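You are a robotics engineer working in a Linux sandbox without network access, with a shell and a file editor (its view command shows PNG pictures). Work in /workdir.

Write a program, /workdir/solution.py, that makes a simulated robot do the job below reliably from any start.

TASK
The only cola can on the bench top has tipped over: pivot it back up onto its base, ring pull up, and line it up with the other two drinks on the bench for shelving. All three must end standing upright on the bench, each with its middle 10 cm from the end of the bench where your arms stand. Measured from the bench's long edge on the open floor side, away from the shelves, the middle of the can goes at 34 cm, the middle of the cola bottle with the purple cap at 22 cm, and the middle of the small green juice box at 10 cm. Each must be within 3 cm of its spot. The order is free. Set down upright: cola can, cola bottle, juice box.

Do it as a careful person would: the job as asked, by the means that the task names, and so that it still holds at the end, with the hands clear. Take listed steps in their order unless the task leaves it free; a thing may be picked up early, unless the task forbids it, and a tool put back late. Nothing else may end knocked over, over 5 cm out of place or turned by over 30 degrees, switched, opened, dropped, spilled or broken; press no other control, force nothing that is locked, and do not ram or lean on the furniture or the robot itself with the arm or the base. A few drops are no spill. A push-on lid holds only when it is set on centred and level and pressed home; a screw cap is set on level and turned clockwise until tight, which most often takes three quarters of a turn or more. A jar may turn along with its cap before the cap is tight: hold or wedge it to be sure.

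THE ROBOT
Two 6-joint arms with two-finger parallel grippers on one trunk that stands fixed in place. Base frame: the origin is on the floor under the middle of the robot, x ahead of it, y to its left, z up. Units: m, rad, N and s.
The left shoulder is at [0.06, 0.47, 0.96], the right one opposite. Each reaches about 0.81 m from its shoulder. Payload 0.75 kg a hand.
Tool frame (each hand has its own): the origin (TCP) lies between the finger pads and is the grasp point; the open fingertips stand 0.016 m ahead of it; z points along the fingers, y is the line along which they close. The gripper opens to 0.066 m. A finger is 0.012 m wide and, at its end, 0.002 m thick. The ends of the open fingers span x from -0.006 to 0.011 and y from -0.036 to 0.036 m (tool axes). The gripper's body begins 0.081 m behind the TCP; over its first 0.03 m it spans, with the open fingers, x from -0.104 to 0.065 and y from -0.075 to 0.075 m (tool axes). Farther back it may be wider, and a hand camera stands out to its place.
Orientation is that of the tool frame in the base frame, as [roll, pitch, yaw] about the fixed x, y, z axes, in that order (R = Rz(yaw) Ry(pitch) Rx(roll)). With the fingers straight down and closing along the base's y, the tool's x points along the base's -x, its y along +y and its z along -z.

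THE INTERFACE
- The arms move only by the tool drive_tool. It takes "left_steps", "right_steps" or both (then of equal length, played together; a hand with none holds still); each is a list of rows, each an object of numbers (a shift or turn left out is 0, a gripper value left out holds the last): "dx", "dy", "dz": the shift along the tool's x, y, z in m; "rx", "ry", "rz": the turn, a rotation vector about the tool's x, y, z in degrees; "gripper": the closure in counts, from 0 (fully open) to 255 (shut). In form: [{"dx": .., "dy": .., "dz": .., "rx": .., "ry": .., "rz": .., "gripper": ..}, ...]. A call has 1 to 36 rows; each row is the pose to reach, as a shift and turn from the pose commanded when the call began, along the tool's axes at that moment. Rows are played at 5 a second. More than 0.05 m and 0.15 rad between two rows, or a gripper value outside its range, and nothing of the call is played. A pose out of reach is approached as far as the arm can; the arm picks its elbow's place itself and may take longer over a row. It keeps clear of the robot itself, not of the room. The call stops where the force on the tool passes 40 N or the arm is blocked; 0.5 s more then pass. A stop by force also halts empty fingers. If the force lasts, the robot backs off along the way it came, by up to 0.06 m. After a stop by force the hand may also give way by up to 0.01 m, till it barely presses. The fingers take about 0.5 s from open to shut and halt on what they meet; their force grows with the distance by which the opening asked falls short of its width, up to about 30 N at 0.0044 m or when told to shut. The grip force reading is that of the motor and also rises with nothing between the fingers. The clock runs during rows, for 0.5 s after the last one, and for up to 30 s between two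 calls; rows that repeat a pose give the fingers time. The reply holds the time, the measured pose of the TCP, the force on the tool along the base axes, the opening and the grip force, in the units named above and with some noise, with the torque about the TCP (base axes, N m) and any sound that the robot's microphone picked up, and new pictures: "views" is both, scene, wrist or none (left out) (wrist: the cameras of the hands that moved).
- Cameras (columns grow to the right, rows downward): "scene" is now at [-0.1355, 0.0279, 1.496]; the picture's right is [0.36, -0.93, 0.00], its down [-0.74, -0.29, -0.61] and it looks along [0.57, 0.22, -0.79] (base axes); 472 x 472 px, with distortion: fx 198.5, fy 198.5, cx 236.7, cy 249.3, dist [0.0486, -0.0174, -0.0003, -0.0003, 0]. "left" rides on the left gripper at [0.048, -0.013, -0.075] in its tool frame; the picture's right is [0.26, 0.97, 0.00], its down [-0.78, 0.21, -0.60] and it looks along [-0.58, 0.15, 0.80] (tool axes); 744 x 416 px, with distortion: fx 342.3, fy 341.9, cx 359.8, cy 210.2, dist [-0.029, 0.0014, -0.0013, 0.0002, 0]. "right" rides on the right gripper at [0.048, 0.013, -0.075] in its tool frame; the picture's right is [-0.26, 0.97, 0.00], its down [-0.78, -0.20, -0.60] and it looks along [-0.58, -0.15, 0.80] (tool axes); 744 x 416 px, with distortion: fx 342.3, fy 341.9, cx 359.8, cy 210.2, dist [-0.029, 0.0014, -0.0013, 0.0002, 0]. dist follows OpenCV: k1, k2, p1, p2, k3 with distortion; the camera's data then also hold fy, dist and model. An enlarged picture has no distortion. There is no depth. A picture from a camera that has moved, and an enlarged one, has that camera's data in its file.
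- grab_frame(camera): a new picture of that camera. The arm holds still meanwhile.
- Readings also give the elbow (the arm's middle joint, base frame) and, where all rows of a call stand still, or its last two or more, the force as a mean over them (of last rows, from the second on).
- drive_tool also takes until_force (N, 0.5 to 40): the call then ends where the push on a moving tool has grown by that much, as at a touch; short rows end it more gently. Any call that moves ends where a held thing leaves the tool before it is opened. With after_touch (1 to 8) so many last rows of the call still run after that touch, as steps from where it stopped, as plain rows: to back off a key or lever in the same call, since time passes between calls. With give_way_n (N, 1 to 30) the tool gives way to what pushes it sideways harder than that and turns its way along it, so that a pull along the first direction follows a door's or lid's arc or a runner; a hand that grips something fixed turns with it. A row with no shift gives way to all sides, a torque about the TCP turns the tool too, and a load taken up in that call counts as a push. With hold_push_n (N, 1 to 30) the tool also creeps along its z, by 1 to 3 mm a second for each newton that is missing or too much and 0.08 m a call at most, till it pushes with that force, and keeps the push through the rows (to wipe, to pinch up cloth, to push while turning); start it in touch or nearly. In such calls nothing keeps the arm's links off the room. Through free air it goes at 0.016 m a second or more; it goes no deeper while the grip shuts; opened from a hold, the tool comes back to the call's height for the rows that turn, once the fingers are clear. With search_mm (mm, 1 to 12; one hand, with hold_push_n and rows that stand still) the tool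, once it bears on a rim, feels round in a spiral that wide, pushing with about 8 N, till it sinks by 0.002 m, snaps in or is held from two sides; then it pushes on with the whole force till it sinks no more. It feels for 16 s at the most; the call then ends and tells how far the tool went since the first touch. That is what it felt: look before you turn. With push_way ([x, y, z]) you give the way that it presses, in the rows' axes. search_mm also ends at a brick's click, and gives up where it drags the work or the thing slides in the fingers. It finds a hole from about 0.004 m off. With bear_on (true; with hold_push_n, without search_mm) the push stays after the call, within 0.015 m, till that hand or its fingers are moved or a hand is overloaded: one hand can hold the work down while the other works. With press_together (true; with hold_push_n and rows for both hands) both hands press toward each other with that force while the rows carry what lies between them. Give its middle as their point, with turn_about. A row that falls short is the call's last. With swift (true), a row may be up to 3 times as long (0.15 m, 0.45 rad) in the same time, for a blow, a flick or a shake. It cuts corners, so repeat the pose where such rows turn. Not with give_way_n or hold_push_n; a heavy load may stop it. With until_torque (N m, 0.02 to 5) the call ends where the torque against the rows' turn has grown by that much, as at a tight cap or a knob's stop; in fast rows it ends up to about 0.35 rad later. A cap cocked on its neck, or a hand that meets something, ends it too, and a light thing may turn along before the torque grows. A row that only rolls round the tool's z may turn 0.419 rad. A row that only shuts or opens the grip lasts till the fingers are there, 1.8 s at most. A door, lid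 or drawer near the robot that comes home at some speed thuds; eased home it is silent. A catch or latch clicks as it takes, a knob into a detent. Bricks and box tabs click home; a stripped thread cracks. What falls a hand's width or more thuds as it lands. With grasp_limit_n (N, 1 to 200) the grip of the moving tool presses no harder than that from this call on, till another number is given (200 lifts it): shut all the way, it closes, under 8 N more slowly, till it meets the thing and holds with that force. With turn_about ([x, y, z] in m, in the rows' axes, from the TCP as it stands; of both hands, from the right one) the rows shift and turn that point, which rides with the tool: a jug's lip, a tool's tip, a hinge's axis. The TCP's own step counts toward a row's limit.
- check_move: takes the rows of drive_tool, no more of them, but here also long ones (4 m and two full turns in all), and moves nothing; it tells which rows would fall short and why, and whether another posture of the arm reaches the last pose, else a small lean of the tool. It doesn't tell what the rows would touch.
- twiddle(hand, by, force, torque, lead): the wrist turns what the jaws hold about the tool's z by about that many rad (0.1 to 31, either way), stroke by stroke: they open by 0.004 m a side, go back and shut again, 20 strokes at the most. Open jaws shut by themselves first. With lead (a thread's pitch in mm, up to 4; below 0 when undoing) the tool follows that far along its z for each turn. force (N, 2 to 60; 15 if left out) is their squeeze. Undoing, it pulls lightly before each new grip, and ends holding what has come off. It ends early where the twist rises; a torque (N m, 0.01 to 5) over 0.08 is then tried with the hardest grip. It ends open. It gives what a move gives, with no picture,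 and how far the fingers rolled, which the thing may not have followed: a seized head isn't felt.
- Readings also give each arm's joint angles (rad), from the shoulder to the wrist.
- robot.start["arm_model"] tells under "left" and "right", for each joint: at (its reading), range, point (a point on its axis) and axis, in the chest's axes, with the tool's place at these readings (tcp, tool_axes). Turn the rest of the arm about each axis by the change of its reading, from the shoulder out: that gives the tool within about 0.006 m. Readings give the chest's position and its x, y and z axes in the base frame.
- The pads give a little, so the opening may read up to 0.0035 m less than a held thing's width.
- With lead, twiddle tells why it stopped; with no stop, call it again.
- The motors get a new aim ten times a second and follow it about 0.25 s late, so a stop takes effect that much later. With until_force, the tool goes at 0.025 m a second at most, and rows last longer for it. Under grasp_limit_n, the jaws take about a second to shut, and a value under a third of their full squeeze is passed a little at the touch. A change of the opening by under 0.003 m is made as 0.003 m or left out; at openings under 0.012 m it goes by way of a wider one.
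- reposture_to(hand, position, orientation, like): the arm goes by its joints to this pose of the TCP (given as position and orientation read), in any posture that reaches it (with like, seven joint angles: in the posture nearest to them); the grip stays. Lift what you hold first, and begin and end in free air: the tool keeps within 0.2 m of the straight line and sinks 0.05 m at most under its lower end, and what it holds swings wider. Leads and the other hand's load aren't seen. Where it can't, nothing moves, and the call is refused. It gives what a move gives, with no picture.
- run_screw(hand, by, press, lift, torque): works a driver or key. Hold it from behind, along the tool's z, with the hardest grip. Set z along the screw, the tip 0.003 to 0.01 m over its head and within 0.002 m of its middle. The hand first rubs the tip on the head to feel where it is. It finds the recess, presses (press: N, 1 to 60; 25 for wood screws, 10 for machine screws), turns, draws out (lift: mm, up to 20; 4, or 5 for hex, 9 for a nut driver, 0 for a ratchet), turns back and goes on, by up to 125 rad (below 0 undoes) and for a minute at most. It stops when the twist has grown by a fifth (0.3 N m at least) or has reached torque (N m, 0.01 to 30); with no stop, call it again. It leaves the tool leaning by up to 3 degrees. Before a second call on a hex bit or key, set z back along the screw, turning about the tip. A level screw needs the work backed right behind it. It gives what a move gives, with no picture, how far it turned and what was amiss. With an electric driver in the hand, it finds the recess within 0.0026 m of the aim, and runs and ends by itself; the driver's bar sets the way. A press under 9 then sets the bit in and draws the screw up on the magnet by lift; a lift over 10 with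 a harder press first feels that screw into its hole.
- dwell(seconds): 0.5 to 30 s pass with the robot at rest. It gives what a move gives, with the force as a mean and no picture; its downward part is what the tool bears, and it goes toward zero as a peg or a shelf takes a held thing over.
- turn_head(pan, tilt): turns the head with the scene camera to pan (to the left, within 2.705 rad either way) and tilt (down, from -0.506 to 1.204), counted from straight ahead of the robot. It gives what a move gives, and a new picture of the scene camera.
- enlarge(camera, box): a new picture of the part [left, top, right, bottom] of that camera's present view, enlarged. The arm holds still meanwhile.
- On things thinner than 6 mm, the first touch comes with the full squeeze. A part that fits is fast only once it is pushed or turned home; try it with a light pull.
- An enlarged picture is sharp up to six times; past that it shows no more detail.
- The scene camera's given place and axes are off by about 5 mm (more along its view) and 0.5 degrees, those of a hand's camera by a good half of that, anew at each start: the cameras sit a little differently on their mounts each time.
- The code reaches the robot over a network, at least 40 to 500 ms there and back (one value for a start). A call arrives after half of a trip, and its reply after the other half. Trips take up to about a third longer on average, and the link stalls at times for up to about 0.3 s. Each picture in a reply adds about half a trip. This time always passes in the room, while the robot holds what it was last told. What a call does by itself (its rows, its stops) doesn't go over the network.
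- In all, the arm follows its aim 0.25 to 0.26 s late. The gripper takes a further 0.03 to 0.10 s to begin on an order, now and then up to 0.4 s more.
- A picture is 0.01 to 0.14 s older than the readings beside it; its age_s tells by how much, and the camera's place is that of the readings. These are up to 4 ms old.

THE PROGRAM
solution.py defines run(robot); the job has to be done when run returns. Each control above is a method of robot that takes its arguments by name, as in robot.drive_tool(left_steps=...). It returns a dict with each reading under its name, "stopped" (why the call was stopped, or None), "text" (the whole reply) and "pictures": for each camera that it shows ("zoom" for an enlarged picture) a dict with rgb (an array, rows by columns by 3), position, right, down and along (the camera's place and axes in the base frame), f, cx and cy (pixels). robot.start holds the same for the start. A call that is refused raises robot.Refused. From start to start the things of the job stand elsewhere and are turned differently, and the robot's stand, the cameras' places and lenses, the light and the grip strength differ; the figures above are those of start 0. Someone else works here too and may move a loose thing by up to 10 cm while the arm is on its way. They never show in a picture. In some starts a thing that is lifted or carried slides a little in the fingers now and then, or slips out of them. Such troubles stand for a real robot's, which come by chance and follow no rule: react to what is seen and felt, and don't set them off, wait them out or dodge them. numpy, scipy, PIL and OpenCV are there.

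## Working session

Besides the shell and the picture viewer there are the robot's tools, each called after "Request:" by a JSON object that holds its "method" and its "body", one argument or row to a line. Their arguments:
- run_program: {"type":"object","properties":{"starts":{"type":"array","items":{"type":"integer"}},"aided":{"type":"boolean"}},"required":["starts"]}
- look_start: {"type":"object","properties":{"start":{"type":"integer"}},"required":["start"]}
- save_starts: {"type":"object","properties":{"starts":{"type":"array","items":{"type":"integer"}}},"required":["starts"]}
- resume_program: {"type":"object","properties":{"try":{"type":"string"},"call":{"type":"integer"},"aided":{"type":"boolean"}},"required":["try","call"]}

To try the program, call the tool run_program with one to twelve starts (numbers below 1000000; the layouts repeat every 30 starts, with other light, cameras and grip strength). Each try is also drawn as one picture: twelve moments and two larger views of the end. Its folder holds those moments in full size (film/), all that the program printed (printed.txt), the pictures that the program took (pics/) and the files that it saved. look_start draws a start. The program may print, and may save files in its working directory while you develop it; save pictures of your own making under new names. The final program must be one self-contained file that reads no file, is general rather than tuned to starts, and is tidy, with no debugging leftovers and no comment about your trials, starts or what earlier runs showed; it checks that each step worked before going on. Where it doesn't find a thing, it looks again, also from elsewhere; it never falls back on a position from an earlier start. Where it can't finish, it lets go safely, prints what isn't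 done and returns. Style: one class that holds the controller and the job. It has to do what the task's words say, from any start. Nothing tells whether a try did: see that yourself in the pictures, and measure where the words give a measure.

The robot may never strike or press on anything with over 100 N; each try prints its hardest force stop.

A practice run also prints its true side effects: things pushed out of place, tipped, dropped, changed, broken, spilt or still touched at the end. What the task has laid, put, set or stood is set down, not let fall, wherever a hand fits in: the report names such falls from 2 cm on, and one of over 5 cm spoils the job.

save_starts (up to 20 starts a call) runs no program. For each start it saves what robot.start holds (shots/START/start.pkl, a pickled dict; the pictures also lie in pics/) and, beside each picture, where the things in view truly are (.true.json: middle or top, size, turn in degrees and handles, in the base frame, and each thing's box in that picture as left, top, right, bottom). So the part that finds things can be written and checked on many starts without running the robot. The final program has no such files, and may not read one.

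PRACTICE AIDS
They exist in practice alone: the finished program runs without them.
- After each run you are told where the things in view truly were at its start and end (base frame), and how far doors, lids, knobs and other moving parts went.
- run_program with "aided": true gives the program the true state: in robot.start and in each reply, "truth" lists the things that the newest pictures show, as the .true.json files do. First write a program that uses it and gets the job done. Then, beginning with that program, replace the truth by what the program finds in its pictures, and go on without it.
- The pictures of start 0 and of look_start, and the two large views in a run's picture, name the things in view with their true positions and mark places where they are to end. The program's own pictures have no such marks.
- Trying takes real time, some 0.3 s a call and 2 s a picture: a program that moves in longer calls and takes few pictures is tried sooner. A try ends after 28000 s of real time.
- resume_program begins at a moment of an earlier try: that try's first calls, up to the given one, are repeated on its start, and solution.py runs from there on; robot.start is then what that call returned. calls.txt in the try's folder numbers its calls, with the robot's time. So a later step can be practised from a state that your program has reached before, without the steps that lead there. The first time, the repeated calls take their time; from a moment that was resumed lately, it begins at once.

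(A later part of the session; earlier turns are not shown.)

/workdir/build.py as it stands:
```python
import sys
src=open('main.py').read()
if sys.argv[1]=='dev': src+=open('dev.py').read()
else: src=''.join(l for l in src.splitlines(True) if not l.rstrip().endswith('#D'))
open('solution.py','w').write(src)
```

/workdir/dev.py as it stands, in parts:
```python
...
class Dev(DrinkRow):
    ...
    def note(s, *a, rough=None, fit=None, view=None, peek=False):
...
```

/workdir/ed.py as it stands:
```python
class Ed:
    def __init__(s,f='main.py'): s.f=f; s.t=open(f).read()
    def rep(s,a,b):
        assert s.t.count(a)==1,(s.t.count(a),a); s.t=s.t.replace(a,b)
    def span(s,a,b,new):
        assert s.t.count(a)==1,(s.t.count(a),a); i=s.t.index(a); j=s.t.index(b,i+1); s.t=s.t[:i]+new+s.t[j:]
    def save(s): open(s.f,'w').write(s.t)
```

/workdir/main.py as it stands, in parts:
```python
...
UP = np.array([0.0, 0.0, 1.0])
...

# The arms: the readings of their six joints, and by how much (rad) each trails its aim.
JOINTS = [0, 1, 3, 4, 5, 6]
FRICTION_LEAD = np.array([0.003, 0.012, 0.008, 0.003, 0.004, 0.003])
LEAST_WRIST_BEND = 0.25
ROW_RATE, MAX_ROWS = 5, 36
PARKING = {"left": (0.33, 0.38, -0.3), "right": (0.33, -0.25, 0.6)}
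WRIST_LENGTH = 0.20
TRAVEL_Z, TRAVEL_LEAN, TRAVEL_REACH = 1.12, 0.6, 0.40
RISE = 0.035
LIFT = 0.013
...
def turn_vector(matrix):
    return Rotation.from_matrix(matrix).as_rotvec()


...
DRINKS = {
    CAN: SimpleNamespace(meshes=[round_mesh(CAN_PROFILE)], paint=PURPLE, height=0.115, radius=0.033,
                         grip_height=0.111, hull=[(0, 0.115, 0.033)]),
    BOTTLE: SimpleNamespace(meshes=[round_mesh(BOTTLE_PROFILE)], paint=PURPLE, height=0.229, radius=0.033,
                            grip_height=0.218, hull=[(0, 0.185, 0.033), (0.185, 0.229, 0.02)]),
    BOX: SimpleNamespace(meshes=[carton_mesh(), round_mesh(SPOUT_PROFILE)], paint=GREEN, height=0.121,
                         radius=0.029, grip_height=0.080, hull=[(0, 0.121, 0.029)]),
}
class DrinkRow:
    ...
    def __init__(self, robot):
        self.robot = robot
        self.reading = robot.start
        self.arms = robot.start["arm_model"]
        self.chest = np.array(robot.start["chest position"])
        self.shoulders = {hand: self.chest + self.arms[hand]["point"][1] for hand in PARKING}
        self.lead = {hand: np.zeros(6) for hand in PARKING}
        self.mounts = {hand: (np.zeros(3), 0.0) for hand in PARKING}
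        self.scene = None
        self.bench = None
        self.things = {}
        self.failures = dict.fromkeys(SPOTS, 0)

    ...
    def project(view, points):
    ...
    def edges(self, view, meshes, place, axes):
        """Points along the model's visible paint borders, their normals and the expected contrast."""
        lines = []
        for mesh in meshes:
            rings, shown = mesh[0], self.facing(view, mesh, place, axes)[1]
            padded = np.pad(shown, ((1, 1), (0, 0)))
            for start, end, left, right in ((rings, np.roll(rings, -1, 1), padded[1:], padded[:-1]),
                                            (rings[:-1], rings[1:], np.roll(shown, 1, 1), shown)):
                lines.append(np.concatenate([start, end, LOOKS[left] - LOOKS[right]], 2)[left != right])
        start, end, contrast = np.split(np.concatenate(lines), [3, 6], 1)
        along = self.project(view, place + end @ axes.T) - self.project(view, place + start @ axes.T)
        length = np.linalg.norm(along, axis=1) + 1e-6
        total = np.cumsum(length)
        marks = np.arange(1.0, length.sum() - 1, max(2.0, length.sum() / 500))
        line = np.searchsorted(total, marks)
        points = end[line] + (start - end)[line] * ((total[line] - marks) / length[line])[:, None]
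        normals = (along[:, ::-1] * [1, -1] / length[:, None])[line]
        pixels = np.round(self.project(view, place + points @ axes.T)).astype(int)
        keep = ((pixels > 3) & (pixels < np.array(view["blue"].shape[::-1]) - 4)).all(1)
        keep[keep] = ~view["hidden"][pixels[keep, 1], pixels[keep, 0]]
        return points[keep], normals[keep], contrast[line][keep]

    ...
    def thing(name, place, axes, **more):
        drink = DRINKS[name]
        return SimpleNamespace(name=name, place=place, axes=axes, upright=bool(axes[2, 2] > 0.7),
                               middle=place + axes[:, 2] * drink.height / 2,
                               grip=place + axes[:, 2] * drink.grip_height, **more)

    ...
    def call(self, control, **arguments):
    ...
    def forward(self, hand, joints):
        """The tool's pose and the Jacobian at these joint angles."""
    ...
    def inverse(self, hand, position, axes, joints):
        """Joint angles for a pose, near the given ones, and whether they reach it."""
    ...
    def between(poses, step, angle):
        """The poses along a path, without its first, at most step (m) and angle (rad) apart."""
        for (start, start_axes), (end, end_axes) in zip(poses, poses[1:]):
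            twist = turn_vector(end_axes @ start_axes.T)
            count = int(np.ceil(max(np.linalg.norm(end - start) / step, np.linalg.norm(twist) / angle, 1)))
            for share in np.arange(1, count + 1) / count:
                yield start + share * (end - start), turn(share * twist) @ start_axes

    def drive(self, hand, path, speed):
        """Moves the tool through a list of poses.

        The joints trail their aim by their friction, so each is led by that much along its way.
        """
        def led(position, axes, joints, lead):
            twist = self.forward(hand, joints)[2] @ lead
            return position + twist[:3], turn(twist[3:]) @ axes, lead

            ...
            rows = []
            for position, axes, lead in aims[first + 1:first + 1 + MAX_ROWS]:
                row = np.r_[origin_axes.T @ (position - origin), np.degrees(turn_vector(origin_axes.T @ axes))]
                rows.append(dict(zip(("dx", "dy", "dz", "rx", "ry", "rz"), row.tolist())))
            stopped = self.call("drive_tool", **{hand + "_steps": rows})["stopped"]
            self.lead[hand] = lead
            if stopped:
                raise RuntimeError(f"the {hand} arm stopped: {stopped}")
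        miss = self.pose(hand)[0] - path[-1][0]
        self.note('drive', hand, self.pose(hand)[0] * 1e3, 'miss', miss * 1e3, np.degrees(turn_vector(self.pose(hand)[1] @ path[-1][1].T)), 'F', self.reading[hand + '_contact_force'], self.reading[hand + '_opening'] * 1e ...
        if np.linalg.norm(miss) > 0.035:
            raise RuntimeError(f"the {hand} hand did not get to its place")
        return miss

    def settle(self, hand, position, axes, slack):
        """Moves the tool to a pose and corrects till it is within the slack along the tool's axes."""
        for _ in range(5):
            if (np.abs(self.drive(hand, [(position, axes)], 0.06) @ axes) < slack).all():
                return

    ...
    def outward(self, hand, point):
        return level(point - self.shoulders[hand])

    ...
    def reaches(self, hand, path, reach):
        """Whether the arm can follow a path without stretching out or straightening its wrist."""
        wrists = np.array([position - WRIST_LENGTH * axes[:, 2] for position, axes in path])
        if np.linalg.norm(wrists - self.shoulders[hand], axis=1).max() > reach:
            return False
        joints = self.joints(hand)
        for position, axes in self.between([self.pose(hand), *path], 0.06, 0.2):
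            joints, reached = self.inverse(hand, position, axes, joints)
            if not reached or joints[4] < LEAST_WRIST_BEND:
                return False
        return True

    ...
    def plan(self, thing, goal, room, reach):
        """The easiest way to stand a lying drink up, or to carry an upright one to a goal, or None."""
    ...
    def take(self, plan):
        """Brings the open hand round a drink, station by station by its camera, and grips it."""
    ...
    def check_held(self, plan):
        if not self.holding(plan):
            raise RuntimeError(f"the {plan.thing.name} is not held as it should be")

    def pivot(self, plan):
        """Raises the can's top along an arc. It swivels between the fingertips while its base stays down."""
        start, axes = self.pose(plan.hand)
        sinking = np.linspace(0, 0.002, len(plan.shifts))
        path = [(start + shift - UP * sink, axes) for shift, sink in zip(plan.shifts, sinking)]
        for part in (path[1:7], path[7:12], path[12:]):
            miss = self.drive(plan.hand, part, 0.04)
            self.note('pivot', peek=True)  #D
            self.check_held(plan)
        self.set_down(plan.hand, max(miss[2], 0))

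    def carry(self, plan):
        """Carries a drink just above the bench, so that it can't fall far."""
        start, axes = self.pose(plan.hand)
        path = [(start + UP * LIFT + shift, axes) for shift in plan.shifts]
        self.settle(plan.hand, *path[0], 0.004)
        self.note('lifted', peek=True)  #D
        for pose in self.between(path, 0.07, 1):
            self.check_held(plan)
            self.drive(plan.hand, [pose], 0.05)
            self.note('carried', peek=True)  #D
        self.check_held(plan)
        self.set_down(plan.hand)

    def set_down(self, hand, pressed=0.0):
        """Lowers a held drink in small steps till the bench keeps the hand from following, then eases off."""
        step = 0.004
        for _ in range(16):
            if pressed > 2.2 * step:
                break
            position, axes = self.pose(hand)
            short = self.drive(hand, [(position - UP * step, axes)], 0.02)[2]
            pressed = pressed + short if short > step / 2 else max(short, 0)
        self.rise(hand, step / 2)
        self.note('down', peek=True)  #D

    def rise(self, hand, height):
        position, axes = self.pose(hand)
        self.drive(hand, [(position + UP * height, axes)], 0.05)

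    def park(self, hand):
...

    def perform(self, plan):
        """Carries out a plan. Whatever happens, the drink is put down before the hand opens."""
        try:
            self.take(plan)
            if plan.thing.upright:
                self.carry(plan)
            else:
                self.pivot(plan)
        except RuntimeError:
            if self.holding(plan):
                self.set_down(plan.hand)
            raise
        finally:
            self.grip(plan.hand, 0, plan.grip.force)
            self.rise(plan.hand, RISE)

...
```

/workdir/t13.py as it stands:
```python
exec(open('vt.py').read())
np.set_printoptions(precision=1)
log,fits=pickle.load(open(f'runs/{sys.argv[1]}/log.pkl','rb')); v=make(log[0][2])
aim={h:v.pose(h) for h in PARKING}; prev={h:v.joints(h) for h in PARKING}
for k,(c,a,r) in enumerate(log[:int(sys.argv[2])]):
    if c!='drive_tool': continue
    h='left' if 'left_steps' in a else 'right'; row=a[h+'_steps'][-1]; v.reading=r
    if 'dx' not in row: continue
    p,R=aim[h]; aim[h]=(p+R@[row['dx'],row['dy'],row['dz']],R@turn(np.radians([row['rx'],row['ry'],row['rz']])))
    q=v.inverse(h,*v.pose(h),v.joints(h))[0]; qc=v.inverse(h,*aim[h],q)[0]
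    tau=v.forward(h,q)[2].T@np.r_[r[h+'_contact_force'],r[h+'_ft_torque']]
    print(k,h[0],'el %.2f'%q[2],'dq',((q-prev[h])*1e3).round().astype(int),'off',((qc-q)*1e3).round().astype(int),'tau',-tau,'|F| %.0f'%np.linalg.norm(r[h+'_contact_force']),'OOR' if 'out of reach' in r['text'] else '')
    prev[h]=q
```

View /workdir/v/a.png

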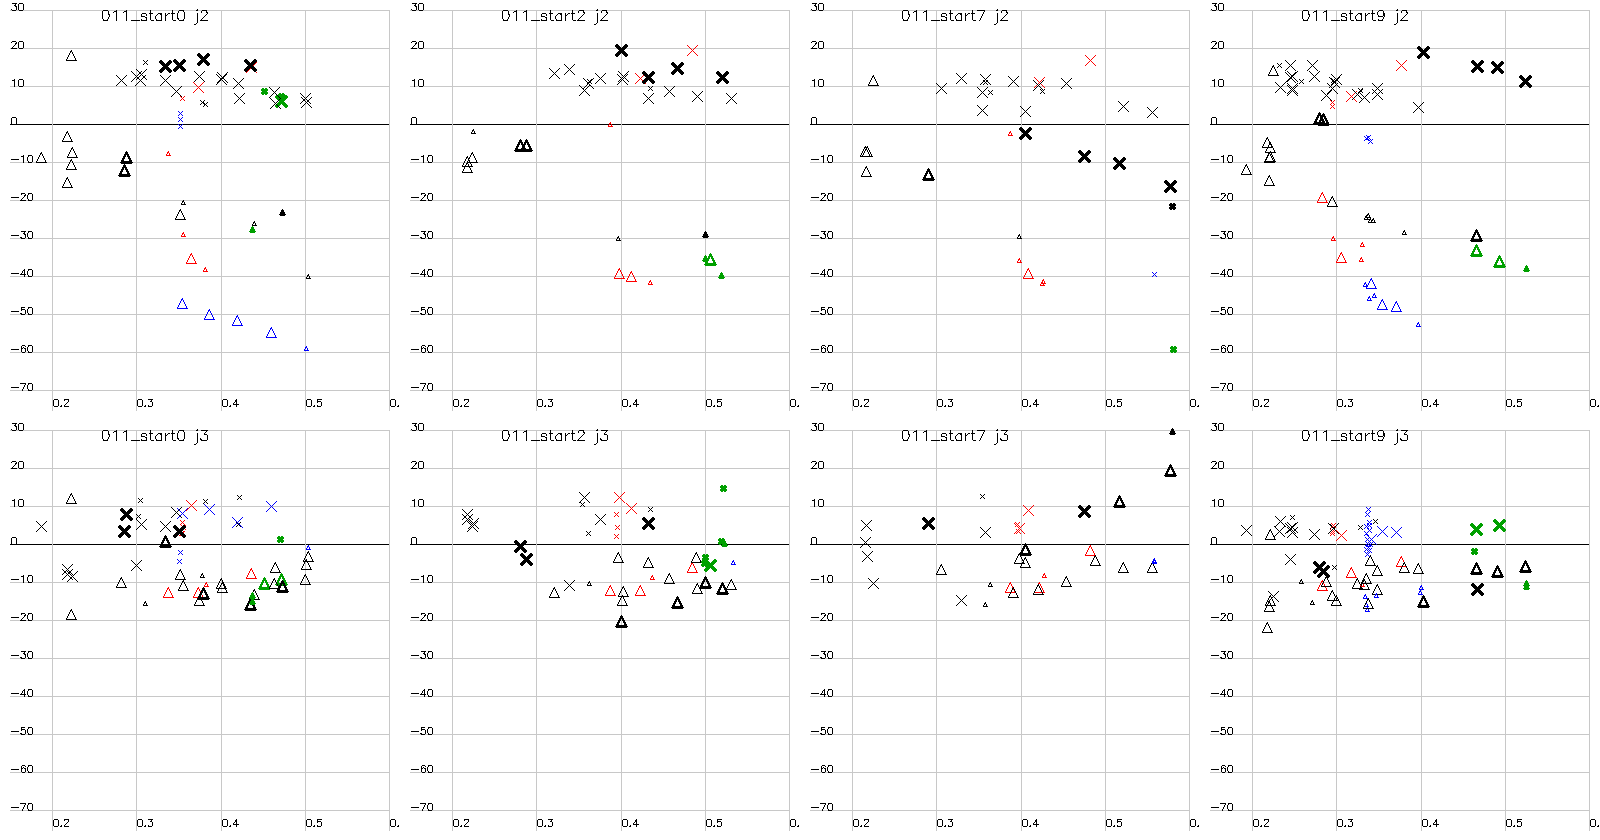

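```bash
cd /workdir && cp main.py old/main_011.py && cat > e1.py <<'E'
from ed import Ed
e=Ed()
e.rep('''# The arms: the readings of their six joints, and by how much (rad) each trails its aim.
JOINTS = [0, 1, 3, 4, 5, 6]
FRICTION_LEAD = np.array([0.003, 0.012, 0.008, 0.003, 0.004, 0.003])
''','''# The arms: the readings of their six joints, and by how much (rad) each trails its aim.
# A rising shoulder trails more for each metre of the wrist's reach and each kilogram of load.
JOINTS = [0, 1, 3, 4, 5, 6]
SHOULDER, ELBOW, WRIST = 1, 2, 4
FRICTION_LEAD = np.array([0.003, 0.010, 0.008, 0.003, 0.004, 0.003])
LEAD_PER_METRE, LEAD_PER_KILO = 0.09, 0.04
# The elbow's angle below which the arm counts as stretched, and its growth for each kilogram.
STRETCHED, STRETCHED_PER_KILO = 1.05, 0.7
''')
e.rep('joints[4] < LEAST','joints[WRIST] < LEAST')
e.rep("grip_height=0.111, hull","mass=0.33, grip_height=0.111, hull")
e.rep("grip_height=0.218, hull","mass=0.55, grip_height=0.218, hull")
e.rep("radius=0.029, grip_height=0.080","radius=0.029, mass=0.15, grip_height=0.080")
e.rep('''        self.lead = {hand: np.zeros(6) for hand in PARKING}
''','''        self.leads = {hand: np.zeros((2, 6)) for hand in PARKING}
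''')
e.rep('''        start, end, contrast = np.split(np.concatenate(lines), [3, 6], 1)
        along = self.project(view, place + end @ axes.T) - self.project(view, place + start @ axes.T)
        length = np.linalg.norm(along, axis=1) + 1e-6
''','''        start, end, contrast = np.split(np.concatenate(lines), [3, 6], 1)
        ends = self.project(view, place + np.stack([start, end]) @ axes.T)
        along = (ends[1] - ends[0]) * (np.abs(ends).max((0, 2)) < 4 * max(view["blue"].shape))[:, None]
        length = np.linalg.norm(along, axis=1) + 1e-6
''')
e.span('    def drive(self, hand, path, speed):','        miss = self.pose(hand)[0] - path[-1][0]','''    def friction_band(self, hand, position, axes, load):
        """How far each joint's aim has to lie behind or ahead of it to set it going."""
        low = -FRICTION_LEAD
        reach = np.linalg.norm(self.outward(hand, position - WRIST_LENGTH * axes[:, 2]))
        low[SHOULDER] = FRICTION_LEAD[SHOULDER] - LEAD_PER_METRE * reach - LEAD_PER_KILO * load
        return low, FRICTION_LEAD

    @staticmethod
    def by_turns(start, move, lead, slack):
        """Joint angles and leads for a move in small steps, in which shoulder and elbow rest by turns."""
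        order = (ELBOW, SHOULDER) if move[SHOULDER] < move[ELBOW] else (SHOULDER, ELBOW)
        sinking, rising = (np.arange(6) == joint for joint in order)
        count = 1 + int(abs(move[ELBOW]) / 0.025)
        for share in np.arange(1, count + 1) / count:
            yield from [(start + (share - sinking / count) * move, np.where(sinking, slack, lead))] * 2
            yield from [(start + share * move, np.where(rising, slack, lead))] * 2

    def aims(self, hand, path, speed, load):
        """The poses to command for a path, beginning with the present one.

        The joints trail their aim by their friction, so each is led by that much along its way.
        In a stretched arm, the friction of a shoulder and an elbow that turn against each other
        reads as a great force on the tool, so there they take turns.
        """
        joints = self.inverse(hand, *self.pose(hand), self.joints(hand))[0]
        lead, given = self.leads[hand]
        steps = [(joints, given)]
        for pose in self.between([self.pose(hand), *path], speed / ROW_RATE, 0.08):
            before, joints = joints, self.inverse(hand, *pose, joints)[0]
            low, high = self.friction_band(hand, *pose, load)
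            lead, slack = np.clip(lead + 3 * (joints - before), low, high), (low + high) / 2
            opposed = np.prod((lead - slack)[[SHOULDER, ELBOW]]) < 0
            if opposed and joints[ELBOW] < STRETCHED + STRETCHED_PER_KILO * load:
                steps += self.by_turns(before, joints - before, lead, slack)
            else:
                steps.append((joints, lead))
        self.leads[hand] = lead, steps[-1][1]
        return [self.forward(hand, joints + lead)[:2] for joints, lead in steps]

    def drive(self, hand, path, speed, load=0.0):
        """Moves the tool through a list of poses. Returns by how much it misses the last place."""
        aims = self.aims(hand, path, speed, load)
        aims = [aims[0], *self.between(aims, 0.04, 0.12)]
        for first in range(0, len(aims) - 1, MAX_ROWS):
            origin, origin_axes = aims[first]
            rows = []
            for position, axes in aims[first + 1:first + 1 + MAX_ROWS]:
                row = np.r_[origin_axes.T @ (position - origin), np.degrees(turn_vector(origin_axes.T @ axes))]
                rows.append(dict(zip(("dx", "dy", "dz", "rx", "ry", "rz"), row.tolist())))
            if stopped := self.call("drive_tool", **{hand + "_steps": rows})["stopped"]:
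                self.leads[hand] = np.zeros((2, 6))
                raise RuntimeError(f"the {hand} arm {stopped}")
''')
e.rep('''    def settle(self, hand, position, axes, slack):''','''    def settle(self, hand, position, axes, slack, load=0.0):''')
e.rep('''self.drive(hand, [(position, axes)], 0.06) @ axes''','''self.drive(hand, [(position, axes)], 0.06, load) @ axes''')
e.rep('''        self.set_down(plan.hand, max(miss[2], 0))
''','''        self.set_down(plan.hand, path[-1][0][2])
''')
e.rep("            miss = self.drive(plan.hand, part, 0.04)","            self.drive(plan.hand, part, 0.04)")
e.span('    def carry(self, plan):','    def rise(','''    def carry(self, plan):
        """Carries a drink just above the bench, so that it can't fall far."""
        start, axes = self.pose(plan.hand)
        load = DRINKS[plan.thing.name].mass
        path = [(start + UP * LIFT + shift, axes) for shift in plan.shifts]
        self.settle(plan.hand, *path[0], 0.006, load)
        self.note('lifted', peek=True)  #D
        for pose in self.between(path, 0.05, 1):
            self.check_held(plan)
            self.drive(plan.hand, [pose], 0.05, load)
            self.note('carried', peek=True)  #D
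        self.check_held(plan)
        self.set_down(plan.hand, start[2])

    def set_down(self, hand, height):
        """Lowers the hand to about a height, till the bench bears what it holds, then eases off."""
        place, axes = self.pose(hand)
        step, pressed = 0.004, 0.0
        for _ in range(12):
            above = self.pose(hand)[0][2] - height
            if above < -2 * step or pressed > (2 if above < step else 5) * step:
                break
            place[2] = height + min(above - step, 0)
            short = self.drive(hand, [(place, axes)], 0.02)[2]
            pressed = pressed + short if short > step / 2 else 0.0
        self.rise(hand, pressed / 4)
        self.note('down', peek=True)  #D

''')
e.span('    def perform(self, plan):','        finally:','''    def perform(self, plan):
        """Carries out a plan. Whatever happens, the drink is put down before the hand opens."""
        try:
            self.take(plan)
            height = self.pose(plan.hand)[0][2]
            try:
                if plan.thing.upright:
                    self.carry(plan)
                else:
                    self.pivot(plan)
            except RuntimeError:
                if self.reading[plan.hand + "_opening"] > 0.01:
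                    self.set_down(plan.hand, height)
                raise
''')
e.save()
E
python e1.py && python build.py dev && python -c "import solution" && sed -i 's/, self.reading\[hand + ._opening.\] \* 1e3)  #D/, self.reading[hand + "_opening"] * 1e3, "el", self.joints(hand)[2], "rows", len(aims) - 1)  #D/' main.py && grep -n "'drive'" main.py && python build.py dev
```

```text
600:        self.note('drive', hand, self.pose(hand)[0] * 1e3, 'miss', miss * 1e3, np.degrees(turn_vector(self.pose(hand)[1] @ path[-1][1].T)), 'F', self.reading[hand + '_contact_force'], self.reading[hand + "_opening"] * 1e3, "el", self.joints(hand)[2], "rows", len(aims) - 1)  #D
```

Request:
{"method": "run_program", "body": {
  "starts": [2,7],
  "aided": true
}}

```text
start 2: the program ran to its end; ended at 710 s after 626 calls; force stops 12, the hardest at 40 N; side effects: none; picture: runs/012_start2/film.png
truly, at the start (base frame, m): cola can middle [0.453, 0.365, 0.833], turned 45.0 degrees; restocking bench top [1.22, 0.245, 0.8], turned 90.0 degrees; cola bottle middle [0.678, 0.092, 0.913], turned -14.0 degrees; juice box middle [0.524, -0.081, 0.859], turned -30.0 degrees; lid middle [0.524, -0.081, 0.916], turned -30.0 degrees; bottle cap middle [0.678, 0.092, 1.021], turned -14.0 degrees
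truly, at the end (base frame, m): cola can middle [0.447, 0.223, 0.858], turned 61.0 degrees; restocking bench top [1.22, 0.245, 0.8], turned 90.0 degrees; cola bottle middle [0.449, 0.103, 0.913], turned -14.0 degrees; juice box middle [0.442, -0.019, 0.859], turned -31.0 degrees; ring pull middle [0.448, 0.223, 0.914], turned to -0.0 degrees (shut 0.0, open 100.0); bottle cap middle [0.449, 0.103, 1.021], turned -14.0 degrees; lid middle [0.442, -0.019, 0.916], turned -31.0 degrees
truly, parts that move: ring pull turns from 0 (shut) to 100 (open) degrees: -0 at the start, -0 to -0 on the way, -0 at the end; left bench drawer slides from 0 (shut) to 380 (open) mm: 0 at the start, 0 to 0 on the way, 0 at the end
Looking again, as the left arm stopped in row 7 (left hand): the force on the tool passed its limit at 40 N (the readings are from after the stop); the commanded pose is now the measured one
Looking again, as the left arm stopped in row 4 (left hand): the force on the tool passed its limit at 40 N (the readings are from after the stop); the commanded pose is now the measured one
Looking again, as the left arm stopped in row 3 (left hand): the force on the tool passed its limit at 40 N (the readings are from after the stop); the commanded pose is now the measured one
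Looking again, as the left arm stopped in row 1 (left hand): the force on the tool passed its limit at 40 N (the readings are from after the stop); the commanded pose is now the measured one
Looking again, as the left arm stopped in row 4 (left hand): the force on the tool passed its limit at 40 N (the readings are from after the stop); the commanded pose is now the measured one
Looking again, as the left arm stopped in row 3 (left hand): the force on the tool passed its limit at 40 N (the readings are from after the stop); the commanded pose is now the measured one
Looking again, as the left arm stopped in row 3 (left hand): the force on the tool passed its limit at 40 N (the readings are from after the stop); the commanded pose is now the measured one
Looking again, as the left arm stopped in row 4 (left hand): the force on the tool passed its limit at 40 N (the readings are from after the stop); the commanded pose is now the measured one
Looking again, as the left arm stopped in row 4 (left hand): the force on the tool passed its limit at 40 N (the readings are from after the stop); the commanded pose is now the measured one
Looking again, as the left arm stopped in row 4 (left hand): the force on the tool passed its limit at 40 N (the readings are from after the stop); the commanded pose is now the measured one
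Looking again, as the left arm stopped in row 3 (left hand): the force on the tool passed its limit at 40 N (the readings are from after the stop); the commanded pose is now the measured one
Looking again, as the left arm stopped in row 4 (left hand): the force on the tool passed its limit at 40 N (the readings are from after the stop); the commanded pose is now the measured one
Done: all three drinks stand on their spots.

start 7: the program ran to its end; ended at 670 s after 466 calls; force stops 12, the hardest at 40 N; side effects: none; picture: runs/012_start7/film.png
truly, at the start (base frame, m): cola can middle [0.453, 0.364, 0.833], turned 45.0 degrees; restocking bench top [1.22, 0.245, 0.8], turned 90.0 degrees; cola bottle middle [0.671, 0.068, 0.913], turned -68.0 degrees; juice box middle [0.605, -0.046, 0.859], turned -53.0 degrees; lid middle [0.605, -0.046, 0.916], turned -53.0 degrees; bottle cap middle [0.671, 0.068, 1.021], turned -68.0 degrees
truly, at the end (base frame, m): cola can middle [0.442, 0.221, 0.858], turned 49.0 degrees; restocking bench top [1.22, 0.245, 0.8], turned 90.0 degrees; cola bottle middle [0.448, 0.097, 0.913], turned -64.0 degrees; juice box middle [0.443, -0.018, 0.859], turned -57.0 degrees; ring pull middle [0.442, 0.22, 0.914], turned to -0.0 degrees (shut 0.0, open 100.0); bottle cap middle [0.448, 0.097, 1.021], turned -64.0 degrees; lid middle [0.443, -0.018, 0.916], turned -57.0 degrees
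truly, parts that move: ring pull turns from 0 (shut) to 100 (open) degrees: -0 at the start, -0 to -0 on the way, -0 at the end; left bench drawer slides from 0 (shut) to 380 (open) mm: 0 at the start, 0 to 0 on the way, 0 at the end
Looking again, as the left arm stopped in row 2 (left hand): the force on the tool passed its limit at 40 N (the readings are from after the stop); the commanded pose is now the measured one
Looking again, as the left arm stopped in row 1 (left hand): the force on the tool passed its limit at 40 N (the readings are from after the stop); the commanded pose is now the measured one
Looking again, as the right arm stopped in row 12 (right hand): the force on the tool passed its limit at 40 N (the readings are from after the stop); the commanded pose is now the measured one
Looking again, as the right arm stopped in row 11 (right hand): the force on the tool passed its limit at 40 N (the readings are from after the stop); the commanded pose is now the measured one
Looking again, as the right arm stopped in row 3 (right hand): the force on the tool passed its limit at 40 N (the readings are from after the stop); the commanded pose is now the measured one
Looking again, as the right arm stopped in row 1 (right hand): the force on the tool passed its limit at 40 N (the readings are from after the stop); the commanded pose is now the measured one
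Looking again, as the right arm stopped in row 11 (right hand): the force on the tool passed its limit at 40 N (the readings are from after the stop); the commanded pose is now the measured one
Looking again, as the right arm stopped in row 3 (right hand): the force on the tool passed its limit at 40 N (the readings are from after the stop); the commanded pose is now the measured one
Looking again, as the right arm stopped in row 15 (right hand): the force on the tool passed its limit at 40 N (the readings are from after the stop); the commanded pose is now the measured one
Looking again, as the right arm stopped in row 3 (right hand): the force on the tool passed its limit at 40 N (the readings are from after the stop); the commanded pose is now the measured one
Looking again, as the right arm stopped in row 8 (right hand): the force on the tool passed its limit at 40 N (the readings are from after the stop); the commanded pose is now the measured one
Looking again, as the right arm stopped in row 4 (right hand): the force on the tool passed its limit at 40 N (the readings are from after the stop); the commanded pose is now the measured one
Done: all three drinks stand on their spots.
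```

```bash
cd /workdir && awk '/PLAN cola bottle/{c++} c>=1 && c<=2' runs/012_start2/out.txt | grep -v -E "unmoved|find|bench|near" | cut -c1-170;  python t13.py 012_start2 135 | tail -12; awk '/PLAN juice/{c++} c>=1 && c<=3' runs/012_start7/out.txt | grep -v -E "unmoved|find|bench|near" | cut -c1-170
```

```text
121 122.5 PLAN cola bottle left heading -0.20 lean 1.40 [-236.4    9.3    0. ] [-236.4    9.3    0. ]
122 128.7 drive left [ 533.2  143.8 1118.3] miss [ 0.5  0.8 -1.7] [0.2 0.1 0.1] F [-10.8, 12.6, -2.0] 65.90 el 1.69 rows 14
124 131.2 drive left [ 579.6  110.9 1052.4] miss [ 1.  -0.4  0.4] [ 0.3 -0.1 -0.1] F [-14.3, 11.3, -0.1] 65.90 el 1.54 rows 8
127 133.2 drive left [ 624.4  108.9 1014. ] miss [-0.  -0.9 -0.5] [-0.2  0.3  0.1] F [-15.7, 11.8, 1.7] 65.90 el 1.40 rows 5
130 135.1 drive left [ 670.4  102.9 1012.3] miss [-0.  -0.4 -0.8] [ 0.  -0.3 -0.2] F [-18.3, 11.8, 1.9] 65.90 el 1.16 rows 4
      TRUE cola bottle [678.  93. 913.] yaw -14.0 tilt 0
133 138.0 grip left 255 [ 671.2  102.7 1011.3] 28.60 15.90 None
      TRUE cola bottle [677.  93. 914.] yaw -14.0 tilt 1
135 139.8 drive left [ 670.9  102.6 1014.2] miss [ -0.3  -0.1 -10.1] [ 0.3  1.4 -0.1] F [-4.8, 1.7, -12.6] 28.40 el 1.15 rows 5
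      TRUE cola bottle [680.  94. 920.] yaw -13.0 tilt 1
136 141.1 drive left [ 671.7  103.4 1019.7] miss [ 0.5  0.7 -4.6] [0.3 0.1 0.6] F [9.2, -5.4, -17.5] 28.30 el 1.14 rows 1
136 141.1 lifted
      TRUE cola bottle [675.  91. 915.] yaw -14.0 tilt 0
      TRUE cola bottle [675.  90. 913.] yaw -14.0 tilt 0
139 144.3 drive left [ 667.7   99.2 1011.6] miss [-0.4 -0.4  1.4] [-0.3 -0.5 -0.3] F [4.0, -2.3, 4.3] 28.10 el 1.16 rows 2
      TRUE cola bottle [675.  91. 913.] yaw -13.0 tilt 0
140 145.3 drive left [ 668.1   99.7 1011.8] miss [0.  0.1 4.2] [-0.4 -0.2  0.2] F [-17.0, 12.9, 2.8] 28.10 el 1.16 rows 2
141 146.3 drive left [ 668.1   99.3 1011.7] miss [ 0.  -0.3  3.9] [-0.1 -0.3  0.1] F [-4.5, 3.6, 4.8] 28.10 el 1.16 rows 2
142 147.2 drive left [ 668.3   99.3 1012.2] miss [ 0.2  0.  -1.5] [0.1 0.4 0.1] F [-1.0, 0.3, 0.5] 28.10 el 1.15 rows 1
142 147.2 down
      TRUE cola bottle [676.  90. 913.] yaw -13.0 tilt 0
144 148.6 grip left 0 [ 668.5   99.4 1012.3] 65.90 0.00 None
146 150.2 drive left [ 668.4  100.6 1048.9] miss [-0.1  1.2  1.6] [ 0.2 -0.4 -0.1] F [-1.7, 0.1, -7.8] 65.90 el 1.10 rows 4
146 150.2 TROUBLE the left arm stopped in row 7 (left hand): the force on the tool passed its limit at 40 N (the readings are from after the stop); the commanded pose is 
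147 154.6 drive left [ 329.5  380.  1119.2] miss [-0.5  0.  -0.8] [-0.5 -0.1  0. ] F [0.2, -1.3, -9.6] 65.90 el 1.83 rows 19
152 155.7 PLAN cola bottle left heading -0.20 lean 1.40 [-234.3   11.5    0. ] [-234.3   11.5    0. ]
153 161.8 drive left [ 530.   141.8 1118. ] miss [-1.1  0.8 -2. ] [ 0.6  0.2 -0.2] F [-9.5, 11.0, -2.0] 65.90 el 1.69 rows 14
155 164.2 drive left [ 577.8  109.1 1051.3] miss [ 1.3 -0.2 -0.7] [ 0.2 -0.2  0.2] F [-13.0, 12.4, 0.6] 65.90 el 1.54 rows 8
158 166.2 drive left [ 622.8  107.7 1014.2] miss [0.7 0.  0. ] [ 0.2  0.2 -0.2] F [-15.6, 10.5, 1.7] 65.90 el 1.41 rows 5
161 168.1 drive left [ 668.5  100.3 1011.7] miss [-0.1 -0.6 -1.4] [-0.3 -0.1 -0. ] F [-17.7, 12.1, 2.6] 65.90 el 1.16 rows 4
164 170.8 grip left 255 [ 668.8   99.3 1011. ] 28.60 16.30 None
      TRUE cola bottle [676.  91. 913.] yaw -13.0 tilt 0
166 172.6 drive left [ 668.6  100.4 1012.7] miss [ -0.2   1.1 -11.3] [0.5 1.1 0.2] F [-2.6, 1.8, -12.2] 28.30 el 1.15 rows 5
      TRUE cola bottle [677.  89. 917.] yaw -13.0 tilt 1
167 173.4 drive left [ 669.1   98.8 1017.2] miss [ 0.3 -0.5 -6.8] [ 0.2  0.5 -0.2] F [12.5, -11.0, -18.2] 28.30 el 1.14 rows 1
      TRUE cola bottle [677.  89. 921.] yaw -13.0 tilt 1
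168 174.8 drive left [ 669.2   99.2 1020.4] miss [ 0.4 -0.1 -3.6] [0.5 0.  0.6] F [11.6, -9.3, -19.5] 28.10 el 1.14 rows 1
168 174.8 lifted
      TRUE cola bottle [674.  87. 917.] yaw -13.0 tilt 1
      TRUE cola bottle [675.  85. 914.] yaw -13.0 tilt 2
171 177.3 drive left [ 667.6   96.6 1011.7] miss [ 0.6 -1.3  0.7] [-0.3 -0.2 -0.1] F [3.0, -2.8, 1.6] 28.10 el 1.15 rows 2
      TRUE cola bottle [674.  85. 914.] yaw -13.0 tilt 2
172 178.3 drive left [ 667.3   96.5 1011.4] miss [ 0.3 -1.4  3.7] [-0.2 -0.4 -0. ] F [7.9, -6.8, 3.4] 28.10 el 1.15 rows 2
173 179.4 drive left [ 667.1   96.7 1011.3] miss [ 0.1 -1.2  3.9] [-0.2 -0.5 -0.2] F [16.0, -13.3, 3.5] 28.10 el 1.15 rows 2
      TRUE cola bottle [674.  86. 914.] yaw -13.0 tilt 2
174 180.4 drive left [ 666.6   97.6 1011.4] miss [-0.4 -0.3  4.1] [-0.2 -0.2  0.1] F [12.3, -10.1, 3.9] 28.10 el 1.16 rows 2
175 181.2 drive left [ 666.5   98.1 1012.1] miss [-0.1  0.5 -2.2] [ 0.1  0.6 -0.2] F [-2.5, 0.0, 0.5] 28.10 el 1.16 rows 1
175 181.2 down
      TRUE cola bottle [677.  84. 913.] yaw -13.0 tilt 1
177 182.8 grip left 0 [ 667.4   99.7 1013.3] 65.90 0.00 None
      TRUE cola bottle [676.  82. 913.] yaw -13.0 tilt 1
      TRUE cola bottle [676.  83. 913.] yaw -13.0 tilt 0
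179 184.4 drive left [ 667.3  101.5 1048.9] miss [-0.1  1.8  0.6] [ 0.1 -0.1  0.3] F [-1.1, 0.1, -8.3] 65.90 el 1.11 rows 4
179 184.4 TROUBLE the left arm stopped in row 4 (left hand): the force on the tool passed its limit at 40 N (the readings are from after the stop); the commanded pose is 
180 188.8 drive left [ 329.4  379.1 1119.5] miss [-0.6 -0.9 -0.5] [-0.6 -0.2 -0.1] F [1.0, -1.7, -8.4] 65.90 el 1.83 rows 19
106 r el 1.33 dq [-1  5 -9  7  6 -8] off [-4 20 -5 -6 -3  8] tau [-0.3  2.1 -2.5  0.2 -2.3  0.1] |F| 17 
107 r el 1.34 dq [ -1   2   7   2 -12  11] off [ -4  21   2 -17   3   8] tau [-0.6  5.9  4.6 -0.3  1.3  0.1] |F| 11 
108 r el 1.34 dq [ 0  0  1 -1 -1 -2] off [ -5  28   2 -20   3  -3] tau [-1.2  4.7  1.2 -0.6 -0.4 -0.2] |F| 12 
109 r el 1.34 dq [ 1  6  0 -8  0 -3] off [ -6  28   4 -14   2  -5] tau [-0.6  4.8  2.2 -0.5  0.  -0.2] |F| 9 
110 r el 1.34 dq [-1  3  3  5 -6 -5] off [-7 29  7 -6 -2 -4] tau [-0.7  7.1  4.8 -0.4  1.1 -0. ] |F| 13 
111 r el 1.34 dq [0 0 0 0 0 0] off [-7 29  7 -6 -2 -4] tau [-0.9  7.2  5.3 -0.4  1.4  0. ] |F| 13 
115 r el 1.30 dq [ -5 -30 -48 -14  95  12] off [ -1 -28 -10  -9   2   6] tau [-0.4 -4.5 -2.8 -0.  -0.5 -0. ] |F| 8 
116 r el 1.65 dq [-133 -813  356 -147  621  351] off [  3  -8   0 -10  10  11] tau [-0.5  0.3  3.9 -0.3  2.8  0. ] |F| 13 
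122 l el 1.69 dq [  466   617  -129 -1713  -856  1832] off [  3  12 -15  -4   3   1] tau [ 2.2  1.4 -3.  -0.9 -1.4 -0.1] |F| 17 
124 l el 1.54 dq [ -23  251 -148 -168    2  188] off [ -2  10 -11  -6   5  11] tau [ 0.8  1.6 -2.8 -0.8 -1.3 -0. ] |F| 18 
127 l el 1.40 dq [ -62  159 -139  -81  -51  101] off [ -4   8  -6 -21  -2  20] tau [ 1.3  2.3 -2.3 -0.7 -1.6 -0.1] |F| 20 
130 l el 1.16 dq [ -50  137 -238   98  -80 -134] off [ -3   6 -11  10  -3  -8] tau [ 0.7  2.6 -1.8 -0.3 -1.6  0.1] |F| 22 
231 284.2 PLAN juice box right heading 0.65 lean 0.60 [-162.3   26.7    0. ] [-162.3   26.7    0. ]
232 288.4 drive right [ 461.5 -146.3 1116.4] miss [ 0.7  3.9 -3.6] [-0.3  0.7 -0.1] F [-14.7, -10.7, -9.8] 66.00 el 1.29 rows 6
234 292.4 drive right [ 519.9 -103.8  943.3] miss [ 2.9  1.5 -1.7] [ 0.  -0.1  0. ] F [-13.7, -10.9, 0.7] 66.00 el 1.41 rows 16
237 294.7 drive right [558.5 -86.7 897.8] miss [-0.8  0.7  0.9] [ 0.2 -0.   0.3] F [-19.5, -13.4, -1.1] 66.00 el 1.24 rows 6
241 310.5 drive right [611.5 -55.4 887.3] miss [ 1.6 -1.8 -0.1] [-0.1  0.1 -0.3] F [1.1, 2.1, 5.1] 66.00 el 0.72 rows 70
242 311.3 drive right [609.  -51.5 885.5] miss [-0.9  2.1 -1.9] [0.1 0.1 0.3] F [13.9, 10.7, 3.6] 66.00 el 0.73 rows 1
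      TRUE juice box [605. -47. 859.] yaw -53.0 tilt 1
245 314.0 grip right 255 [607.6 -51.  885.4] 45.60 9.60 None
      TRUE juice box [602. -48. 863.] yaw -53.0 tilt 0
247 315.9 drive right [605.5 -51.9 889.2] miss [-2.1 -0.9 -9.2] [-0.4  0.9  0.1] F [4.1, 1.7, -10.1] 45.60 el 0.70 rows 5
      TRUE juice box [605. -46. 879.] yaw -53.0 tilt 1
248 316.8 drive right [608.2 -50.9 905.6] miss [0.6 0.1 7.2] [ 0.4 -0.4  0.1] F [-3.2, -0.7, -11.6] 45.60 el 0.70 rows 1
248 316.8 lifted
      TRUE juice box [605. -46. 880.] yaw -53.0 tilt 1
      TRUE juice box [603. -44. 883.] yaw -54.0 tilt 2
      TRUE juice box [604. -43. 866.] yaw -53.0 tilt 3
251 321.7 drive right [606.3 -47.7 892.1] miss [1.2 1.1 6.7] [ 0.5 -0.6  0.1] F [6.7, 5.6, 4.9] 45.60 el 0.78 rows 6
      TRUE juice box [602. -44. 860.] yaw -53.0 tilt 2
252 322.7 drive right [604.9 -48.9 886.3] miss [-0.2 -0.1  0.9] [0.  0.  0.1] F [3.4, 2.9, 2.2] 45.60 el 0.79 rows 2
      TRUE juice box [603. -44. 859.] yaw -53.0 tilt 2
253 323.7 drive right [605.3 -49.  885.6] miss [ 0.2 -0.2  3.3] [0.  0.  0.1] F [-25.2, -18.7, 1.5] 45.60 el 0.78 rows 2
      TRUE juice box [604. -43. 859.] yaw -53.0 tilt 0
254 324.7 drive right [606.5 -48.1 885.2] miss [1.4 0.7 3.6] [ 0.2 -0.3  0.1] F [-23.5, -18.0, 4.8] 45.60 el 0.78 rows 2
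      TRUE juice box [604. -43. 859.] yaw -54.0 tilt 1
255 325.7 drive right [607.7 -47.5 883.7] miss [2.6 1.3 2.5] [ 0.5 -0.8 -0.2] F [2.2, 2.0, 7.5] 45.60 el 0.79 rows 2
      TRUE juice box [604. -43. 859.] yaw -54.0 tilt 0
256 327.1 drive right [607.  -47.9 882.8] miss [-0.7 -0.4 -3.2] [-0.2  0.2 -0.2] F [10.9, 6.4, 5.8] 45.60 el 0.79 rows 4
256 327.1 down
258 328.5 grip right 0 [606.5 -48.2 882.3] 65.60 0.00 None
260 330.1 drive right [605.3 -49.3 916.1] miss [-1.2 -1.1 -1.2] [-0.3  0.4 -0.1] F [0.5, 1.0, -8.3] 65.60 el 0.72 rows 4
260 330.1 TROUBLE the right arm stopped in row 12 (right hand): the force on the tool passed its limit at 40 N (the readings are from after the stop); the commanded pose 
261 332.8 TROUBLE the right arm stopped in row 11 (right hand): the force on the tool passed its limit at 40 N (the readings are from after the stop); the commanded pose 
263 345.6 drive right [ 329.4 -248.7 1115.5] miss [-0.6  1.3 -4.5] [-0.1 -0.5  0.3] F [12.6, 9.3, 6.8] 65.60 el 1.66 rows 58
268 346.7 PLAN juice box right heading 0.64 lean 0.60 [-161.2   23.8    0. ] [-161.2   23.8    0. ]
269 351.3 drive right [ 458.4 -150.5 1120. ] miss [ 0.1 -3.3  0. ] [ 0.   0.4 -0.1] F [-14.5, -10.2, -9.4] 65.60 el 1.31 rows 6
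271 355.3 drive right [516.3 -99.2 946.8] miss [1.3 2.  1.8] [-0.1 -0.2 -0. ] F [-12.7, -10.4, 0.2] 65.60 el 1.40 rows 16
274 357.5 drive right [558.  -83.9 896.3] miss [ 0.8 -1.  -0.7] [-0.  -0.   0.1] F [-18.2, -12.8, 1.2] 65.60 el 1.23 rows 6
278 373.2 drive right [609.8 -52.2 889. ] miss [ 1.2 -1.   1.9] [ 0.1  0.  -0.3] F [6.0, 5.6, 5.3] 65.60 el 0.72 rows 70
281 375.1 drive right [605.6 -48.3 884.7] miss [-1.4 -0.3 -3.7] [-0.3  0.4 -0.1] F [-7.7, -7.7, 2.9] 65.60 el 0.71 rows 4
284 377.6 grip right 255 [605.  -48.1 884. ] 45.60 8.80 None
      TRUE juice box [604. -42. 867.] yaw -54.0 tilt 0
286 380.0 drive right [605.1 -47.6 892. ] miss [ 0.1  0.5 -5. ] [-0.1  0.2 -0.1] F [20.3, 15.1, -0.2] 45.60 el 0.68 rows 8
286 380.0 lifted
      TRUE juice box [605. -39. 875.] yaw -54.0 tilt 1
      TRUE juice box [605. -40. 859.] yaw -55.0 tilt 1
289 382.9 drive right [606.9 -45.6 883.9] miss [ 0.8 -0.7 -0.1] [-0.1 -0.5  0.2] F [6.8, 5.3, 6.4] 45.60 el 0.73 rows 5
      TRUE juice box [605. -40. 859.] yaw -55.0 tilt 0
290 384.5 drive right [606.3 -45.8 883.7] miss [ 0.2 -0.9  3.8] [ 0.   0.1 -0.1] F [-10.3, -8.9, 6.3] 45.60 el 0.72 rows 5
      TRUE juice box [606. -40. 859.] yaw -55.0 tilt 1
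291 385.5 drive right [607.6 -44.8 883.8] miss [1.5 0.1 4.1] [ 0.1 -0.4 -0.3] F [-1.5, -2.5, 9.2] 45.60 el 0.72 rows 2
      TRUE juice box [606. -39. 859.] yaw -55.0 tilt 2
292 386.6 drive right [607.9 -44.3 883.7] miss [1.8 0.6 3.9] [ 0.3 -0.6  0. ] F [2.5, 0.1, 10.2] 45.60 el 0.72 rows 2
      TRUE juice box [603. -39. 859.] yaw -55.0 tilt 1
293 388.0 drive right [605.  -43.9 883.2] miss [-2.9  0.4 -3.5] [-0.2  1.   0.4] F [-18.9, -16.1, 3.7] 45.60 el 0.71 rows 4
293 388.0 down
      TRUE juice box [602. -39. 859.] yaw -55.0 tilt 0
295 389.4 grip right 0 [604.7 -43.8 880.3] 65.60 0.00 None
297 391.0 drive right [603.6 -44.3 910.3] miss [-1.1 -0.5 -5. ] [-0.1  0.2 -0.1] F [-3.4, -3.4, -10.1] 65.60 el 0.65 rows 4
297 391.0 TROUBLE the right arm stopped in row 3 (right hand): the force on the tool passed its limit at 40 N (the readings are from after the stop); the commanded pose i
300 408.3 drive right [ 329.3 -250.8 1119.3] miss [-0.7 -0.8 -0.7] [ 0.1 -0.3 -0.1] F [11.1, 8.7, 7.3] 65.60 el 1.65 rows 77
305 409.4 PLAN juice box right heading 0.61 lean 0.60 [-159.4   19.9    0. ] [-159.4   19.9    0. ]
306 413.8 drive right [ 453.  -142.  1119.5] miss [-1.5  1.1 -0.5] [-0.3  0.1 -0. ] F [-13.1, -13.9, -9.2] 65.60 el 1.30 rows 6
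308 417.8 drive right [514.8 -95.2 946.5] miss [2.9 0.3 1.5] [ 0.  -0.1  0.1] F [-16.7, -12.4, -1.3] 65.60 el 1.40 rows 16
311 420.1 drive right [553.2 -78.1 895.8] miss [-1.1  0.1 -0.8] [ 0.3  0.2 -0.1] F [-18.1, -13.8, 0.9] 65.60 el 1.23 rows 6
315 435.8 drive right [607.1 -48.9 882.9] miss [ 0.6 -1.2 -3.7] [-0.6  0.3 -0.2] F [-23.1, -16.9, 0.1] 65.60 el 0.70 rows 70
318 437.7 drive right [605.9 -41.8 886.2] miss [-0.1  2.4 -1. ] [ 0.6 -0.   0.1] F [3.0, 2.2, 2.1] 65.60 el 0.70 rows 4
      TRUE juice box [601. -38. 859.] yaw -55.0 tilt 1
321 440.4 grip right 255 [605.3 -41.2 888.2] 45.60 8.70 None
      TRUE juice box [599. -39. 863.] yaw -56.0 tilt 1
323 442.8 drive right [603.2 -42.2 892.1] miss [-2.1 -1.  -9.1] [-0.5  0.9  0.3] F [15.1, 10.8, -3.2] 45.60 el 0.67 rows 8
      TRUE juice box [602. -37. 878.] yaw -56.0 tilt 2
      TRUE juice box [603. -38. 859.] yaw -56.0 tilt 0
325 445.5 drive right [607.2 -41.9 887.7] miss [ 1.  -0.5 -0.5] [-0.2 -0.3 -0.1] F [2.2, 1.3, 7.7] 45.60 el 0.71 rows 5
326 446.5 drive right [607.6 -42.  887.6] miss [ 1.4 -0.6  3.9] [-0.1 -0.2 -0.1] F [-4.3, -5.1, 7.6] 45.60 el 0.71 rows 2
327 447.5 drive right [607.9 -41.6 883.4] miss [ 1.7 -0.2 -0.2] [ 0.3 -0.5  0.1] F [16.9, 11.7, 10.5] 45.60 el 0.73 rows 2
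      TRUE juice box [602. -39. 859.] yaw -56.0 tilt 1
328 448.5 drive right [606.6 -42.6 881.3] miss [ 0.4 -1.2  1.9] [ 0.1 -0.1 -0.1] F [-8.5, -8.6, 5.9] 45.60 el 0.73 rows 2
      TRUE juice box [601. -36. 859.] yaw -56.0 tilt 0
329 450.2 drive right [605.4 -40.2 881.2] miss [-0.8  1.2  3.9] [ 0.2 -0.1  0.1] F [-9.7, -9.1, 6.3] 45.60 el 0.73 rows 5
330 451.2 drive right [606.  -39.6 879.9] miss [-0.2  1.8  2.7] [ 0.3 -0.3 -0. ] F [-4.6, -3.3, 9.6] 45.60 el 0.73 rows 2
331 452.6 drive right [605.6 -39.9 879.8] miss [-0.4 -0.3 -1.8] [-0.1  0.5 -0. ] F [-23.1, -17.8, 4.0] 45.60 el 0.72 rows 4
331 452.6 down
333 454.0 grip right 0 [603.4 -41.4 868.3] 65.60 0.20 None
335 455.5 drive right [603.6 -42.5 902. ] miss [ 0.2 -1.1 -1.3] [ 0.1 -0.2 -0.1] F [-2.3, -3.0, -9.3] 65.60 el 0.67 rows 4
335 455.5 TROUBLE the right arm stopped in row 1 (right hand): the force on the tool passed its limit at 40 N (the readings are from after the stop); the commanded pose i
336 458.3 TROUBLE the right arm stopped in row 11 (right hand): the force on the tool passed its limit at 40 N (the readings are from after the stop); the commanded pose 
338 472.2 drive right [ 329.8 -251.8 1123.2] miss [-0.2 -1.8  3.2] [ 0.7 -0.6 -0. ] F [12.4, 8.6, 7.6] 65.60 el 1.64 rows 63
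```

```bash
cd /workdir && sed -n '134,139p' runs/012_start2/calls.txt | cut -c1-200; cat > solution.py <<'E'
import numpy as np
def run(robot):
    r=robot.start
    print(r['left_position'],r['left_joint angles'],r['time_s'])
    p=np.array(r['left_position']); o=r['left_orientation']
    for k in range(3):
        p=p+[-0.04,0,0]
        try: r=robot.reposture_to(hand='left',position=(p+[0,0,0.045]).tolist(),orientation=o,like=r['left_joint angles'])
        except robot.Refused as e: print(e); return
        print(r['text'][:420] if k==0 else '', r['left_position'],r['left_joint angles'],r['left_contact_force'],r['time_s'],r['stopped'])
E
python -c "
import pickle;s=pickle.load(open('shots/0/start.pkl','rb'));print(s['arm_model']['left'])"
```

```text
134 138.1 s grab_frame
135 139.8 s drive_tool
136 141.1 s drive_tool
137 141.2 s grab_frame
138 143.2 s drive_tool
139 144.3 s drive_tool
{'at': [0.6812, 0.02635, 0.0, 1.43955, -0.0014, 1.68965, 0.67963], 'range': [[-3.05433, 3.05433], [-1.81514, 1.22173], [0.0, 0.0], [0.03491, 3.10669], [-3.05433, 3.05433], [-1.8326, 2.19911], [-3.05433, 3.05433]], 'point': [[0.06, 0.47, -0.0481], [0.06, 0.47, 0.0], [0.06, 0.47, 0.0], [0.1124, 0.4275, 0.2983], [0.2669, 0.3023, 0.3193], [0.3442, 0.2397, 0.3298], [0.3431, 0.2407, 0.225]], 'axis': [[0.0, 0.0, -1.0], [0.6297, 0.7769, 0.0], [0.0, 0.0, 0.0], [0.6297, 0.7769, 0.0], [-0.7726, 0.6262, -0.1047], [0.6296, 0.777, 0.0014], [0.0099, -0.0098, 0.9999]], 'slides': [False, False, False, False, False, False, False], 'tcp': [0.3423, 0.2416, 0.13], 'tool_axes': [[-1.0, 0.0005, 0.0091], [0.0006, 1.0, 0.0098], [-0.0091, 0.0098, -0.9999]]}
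```

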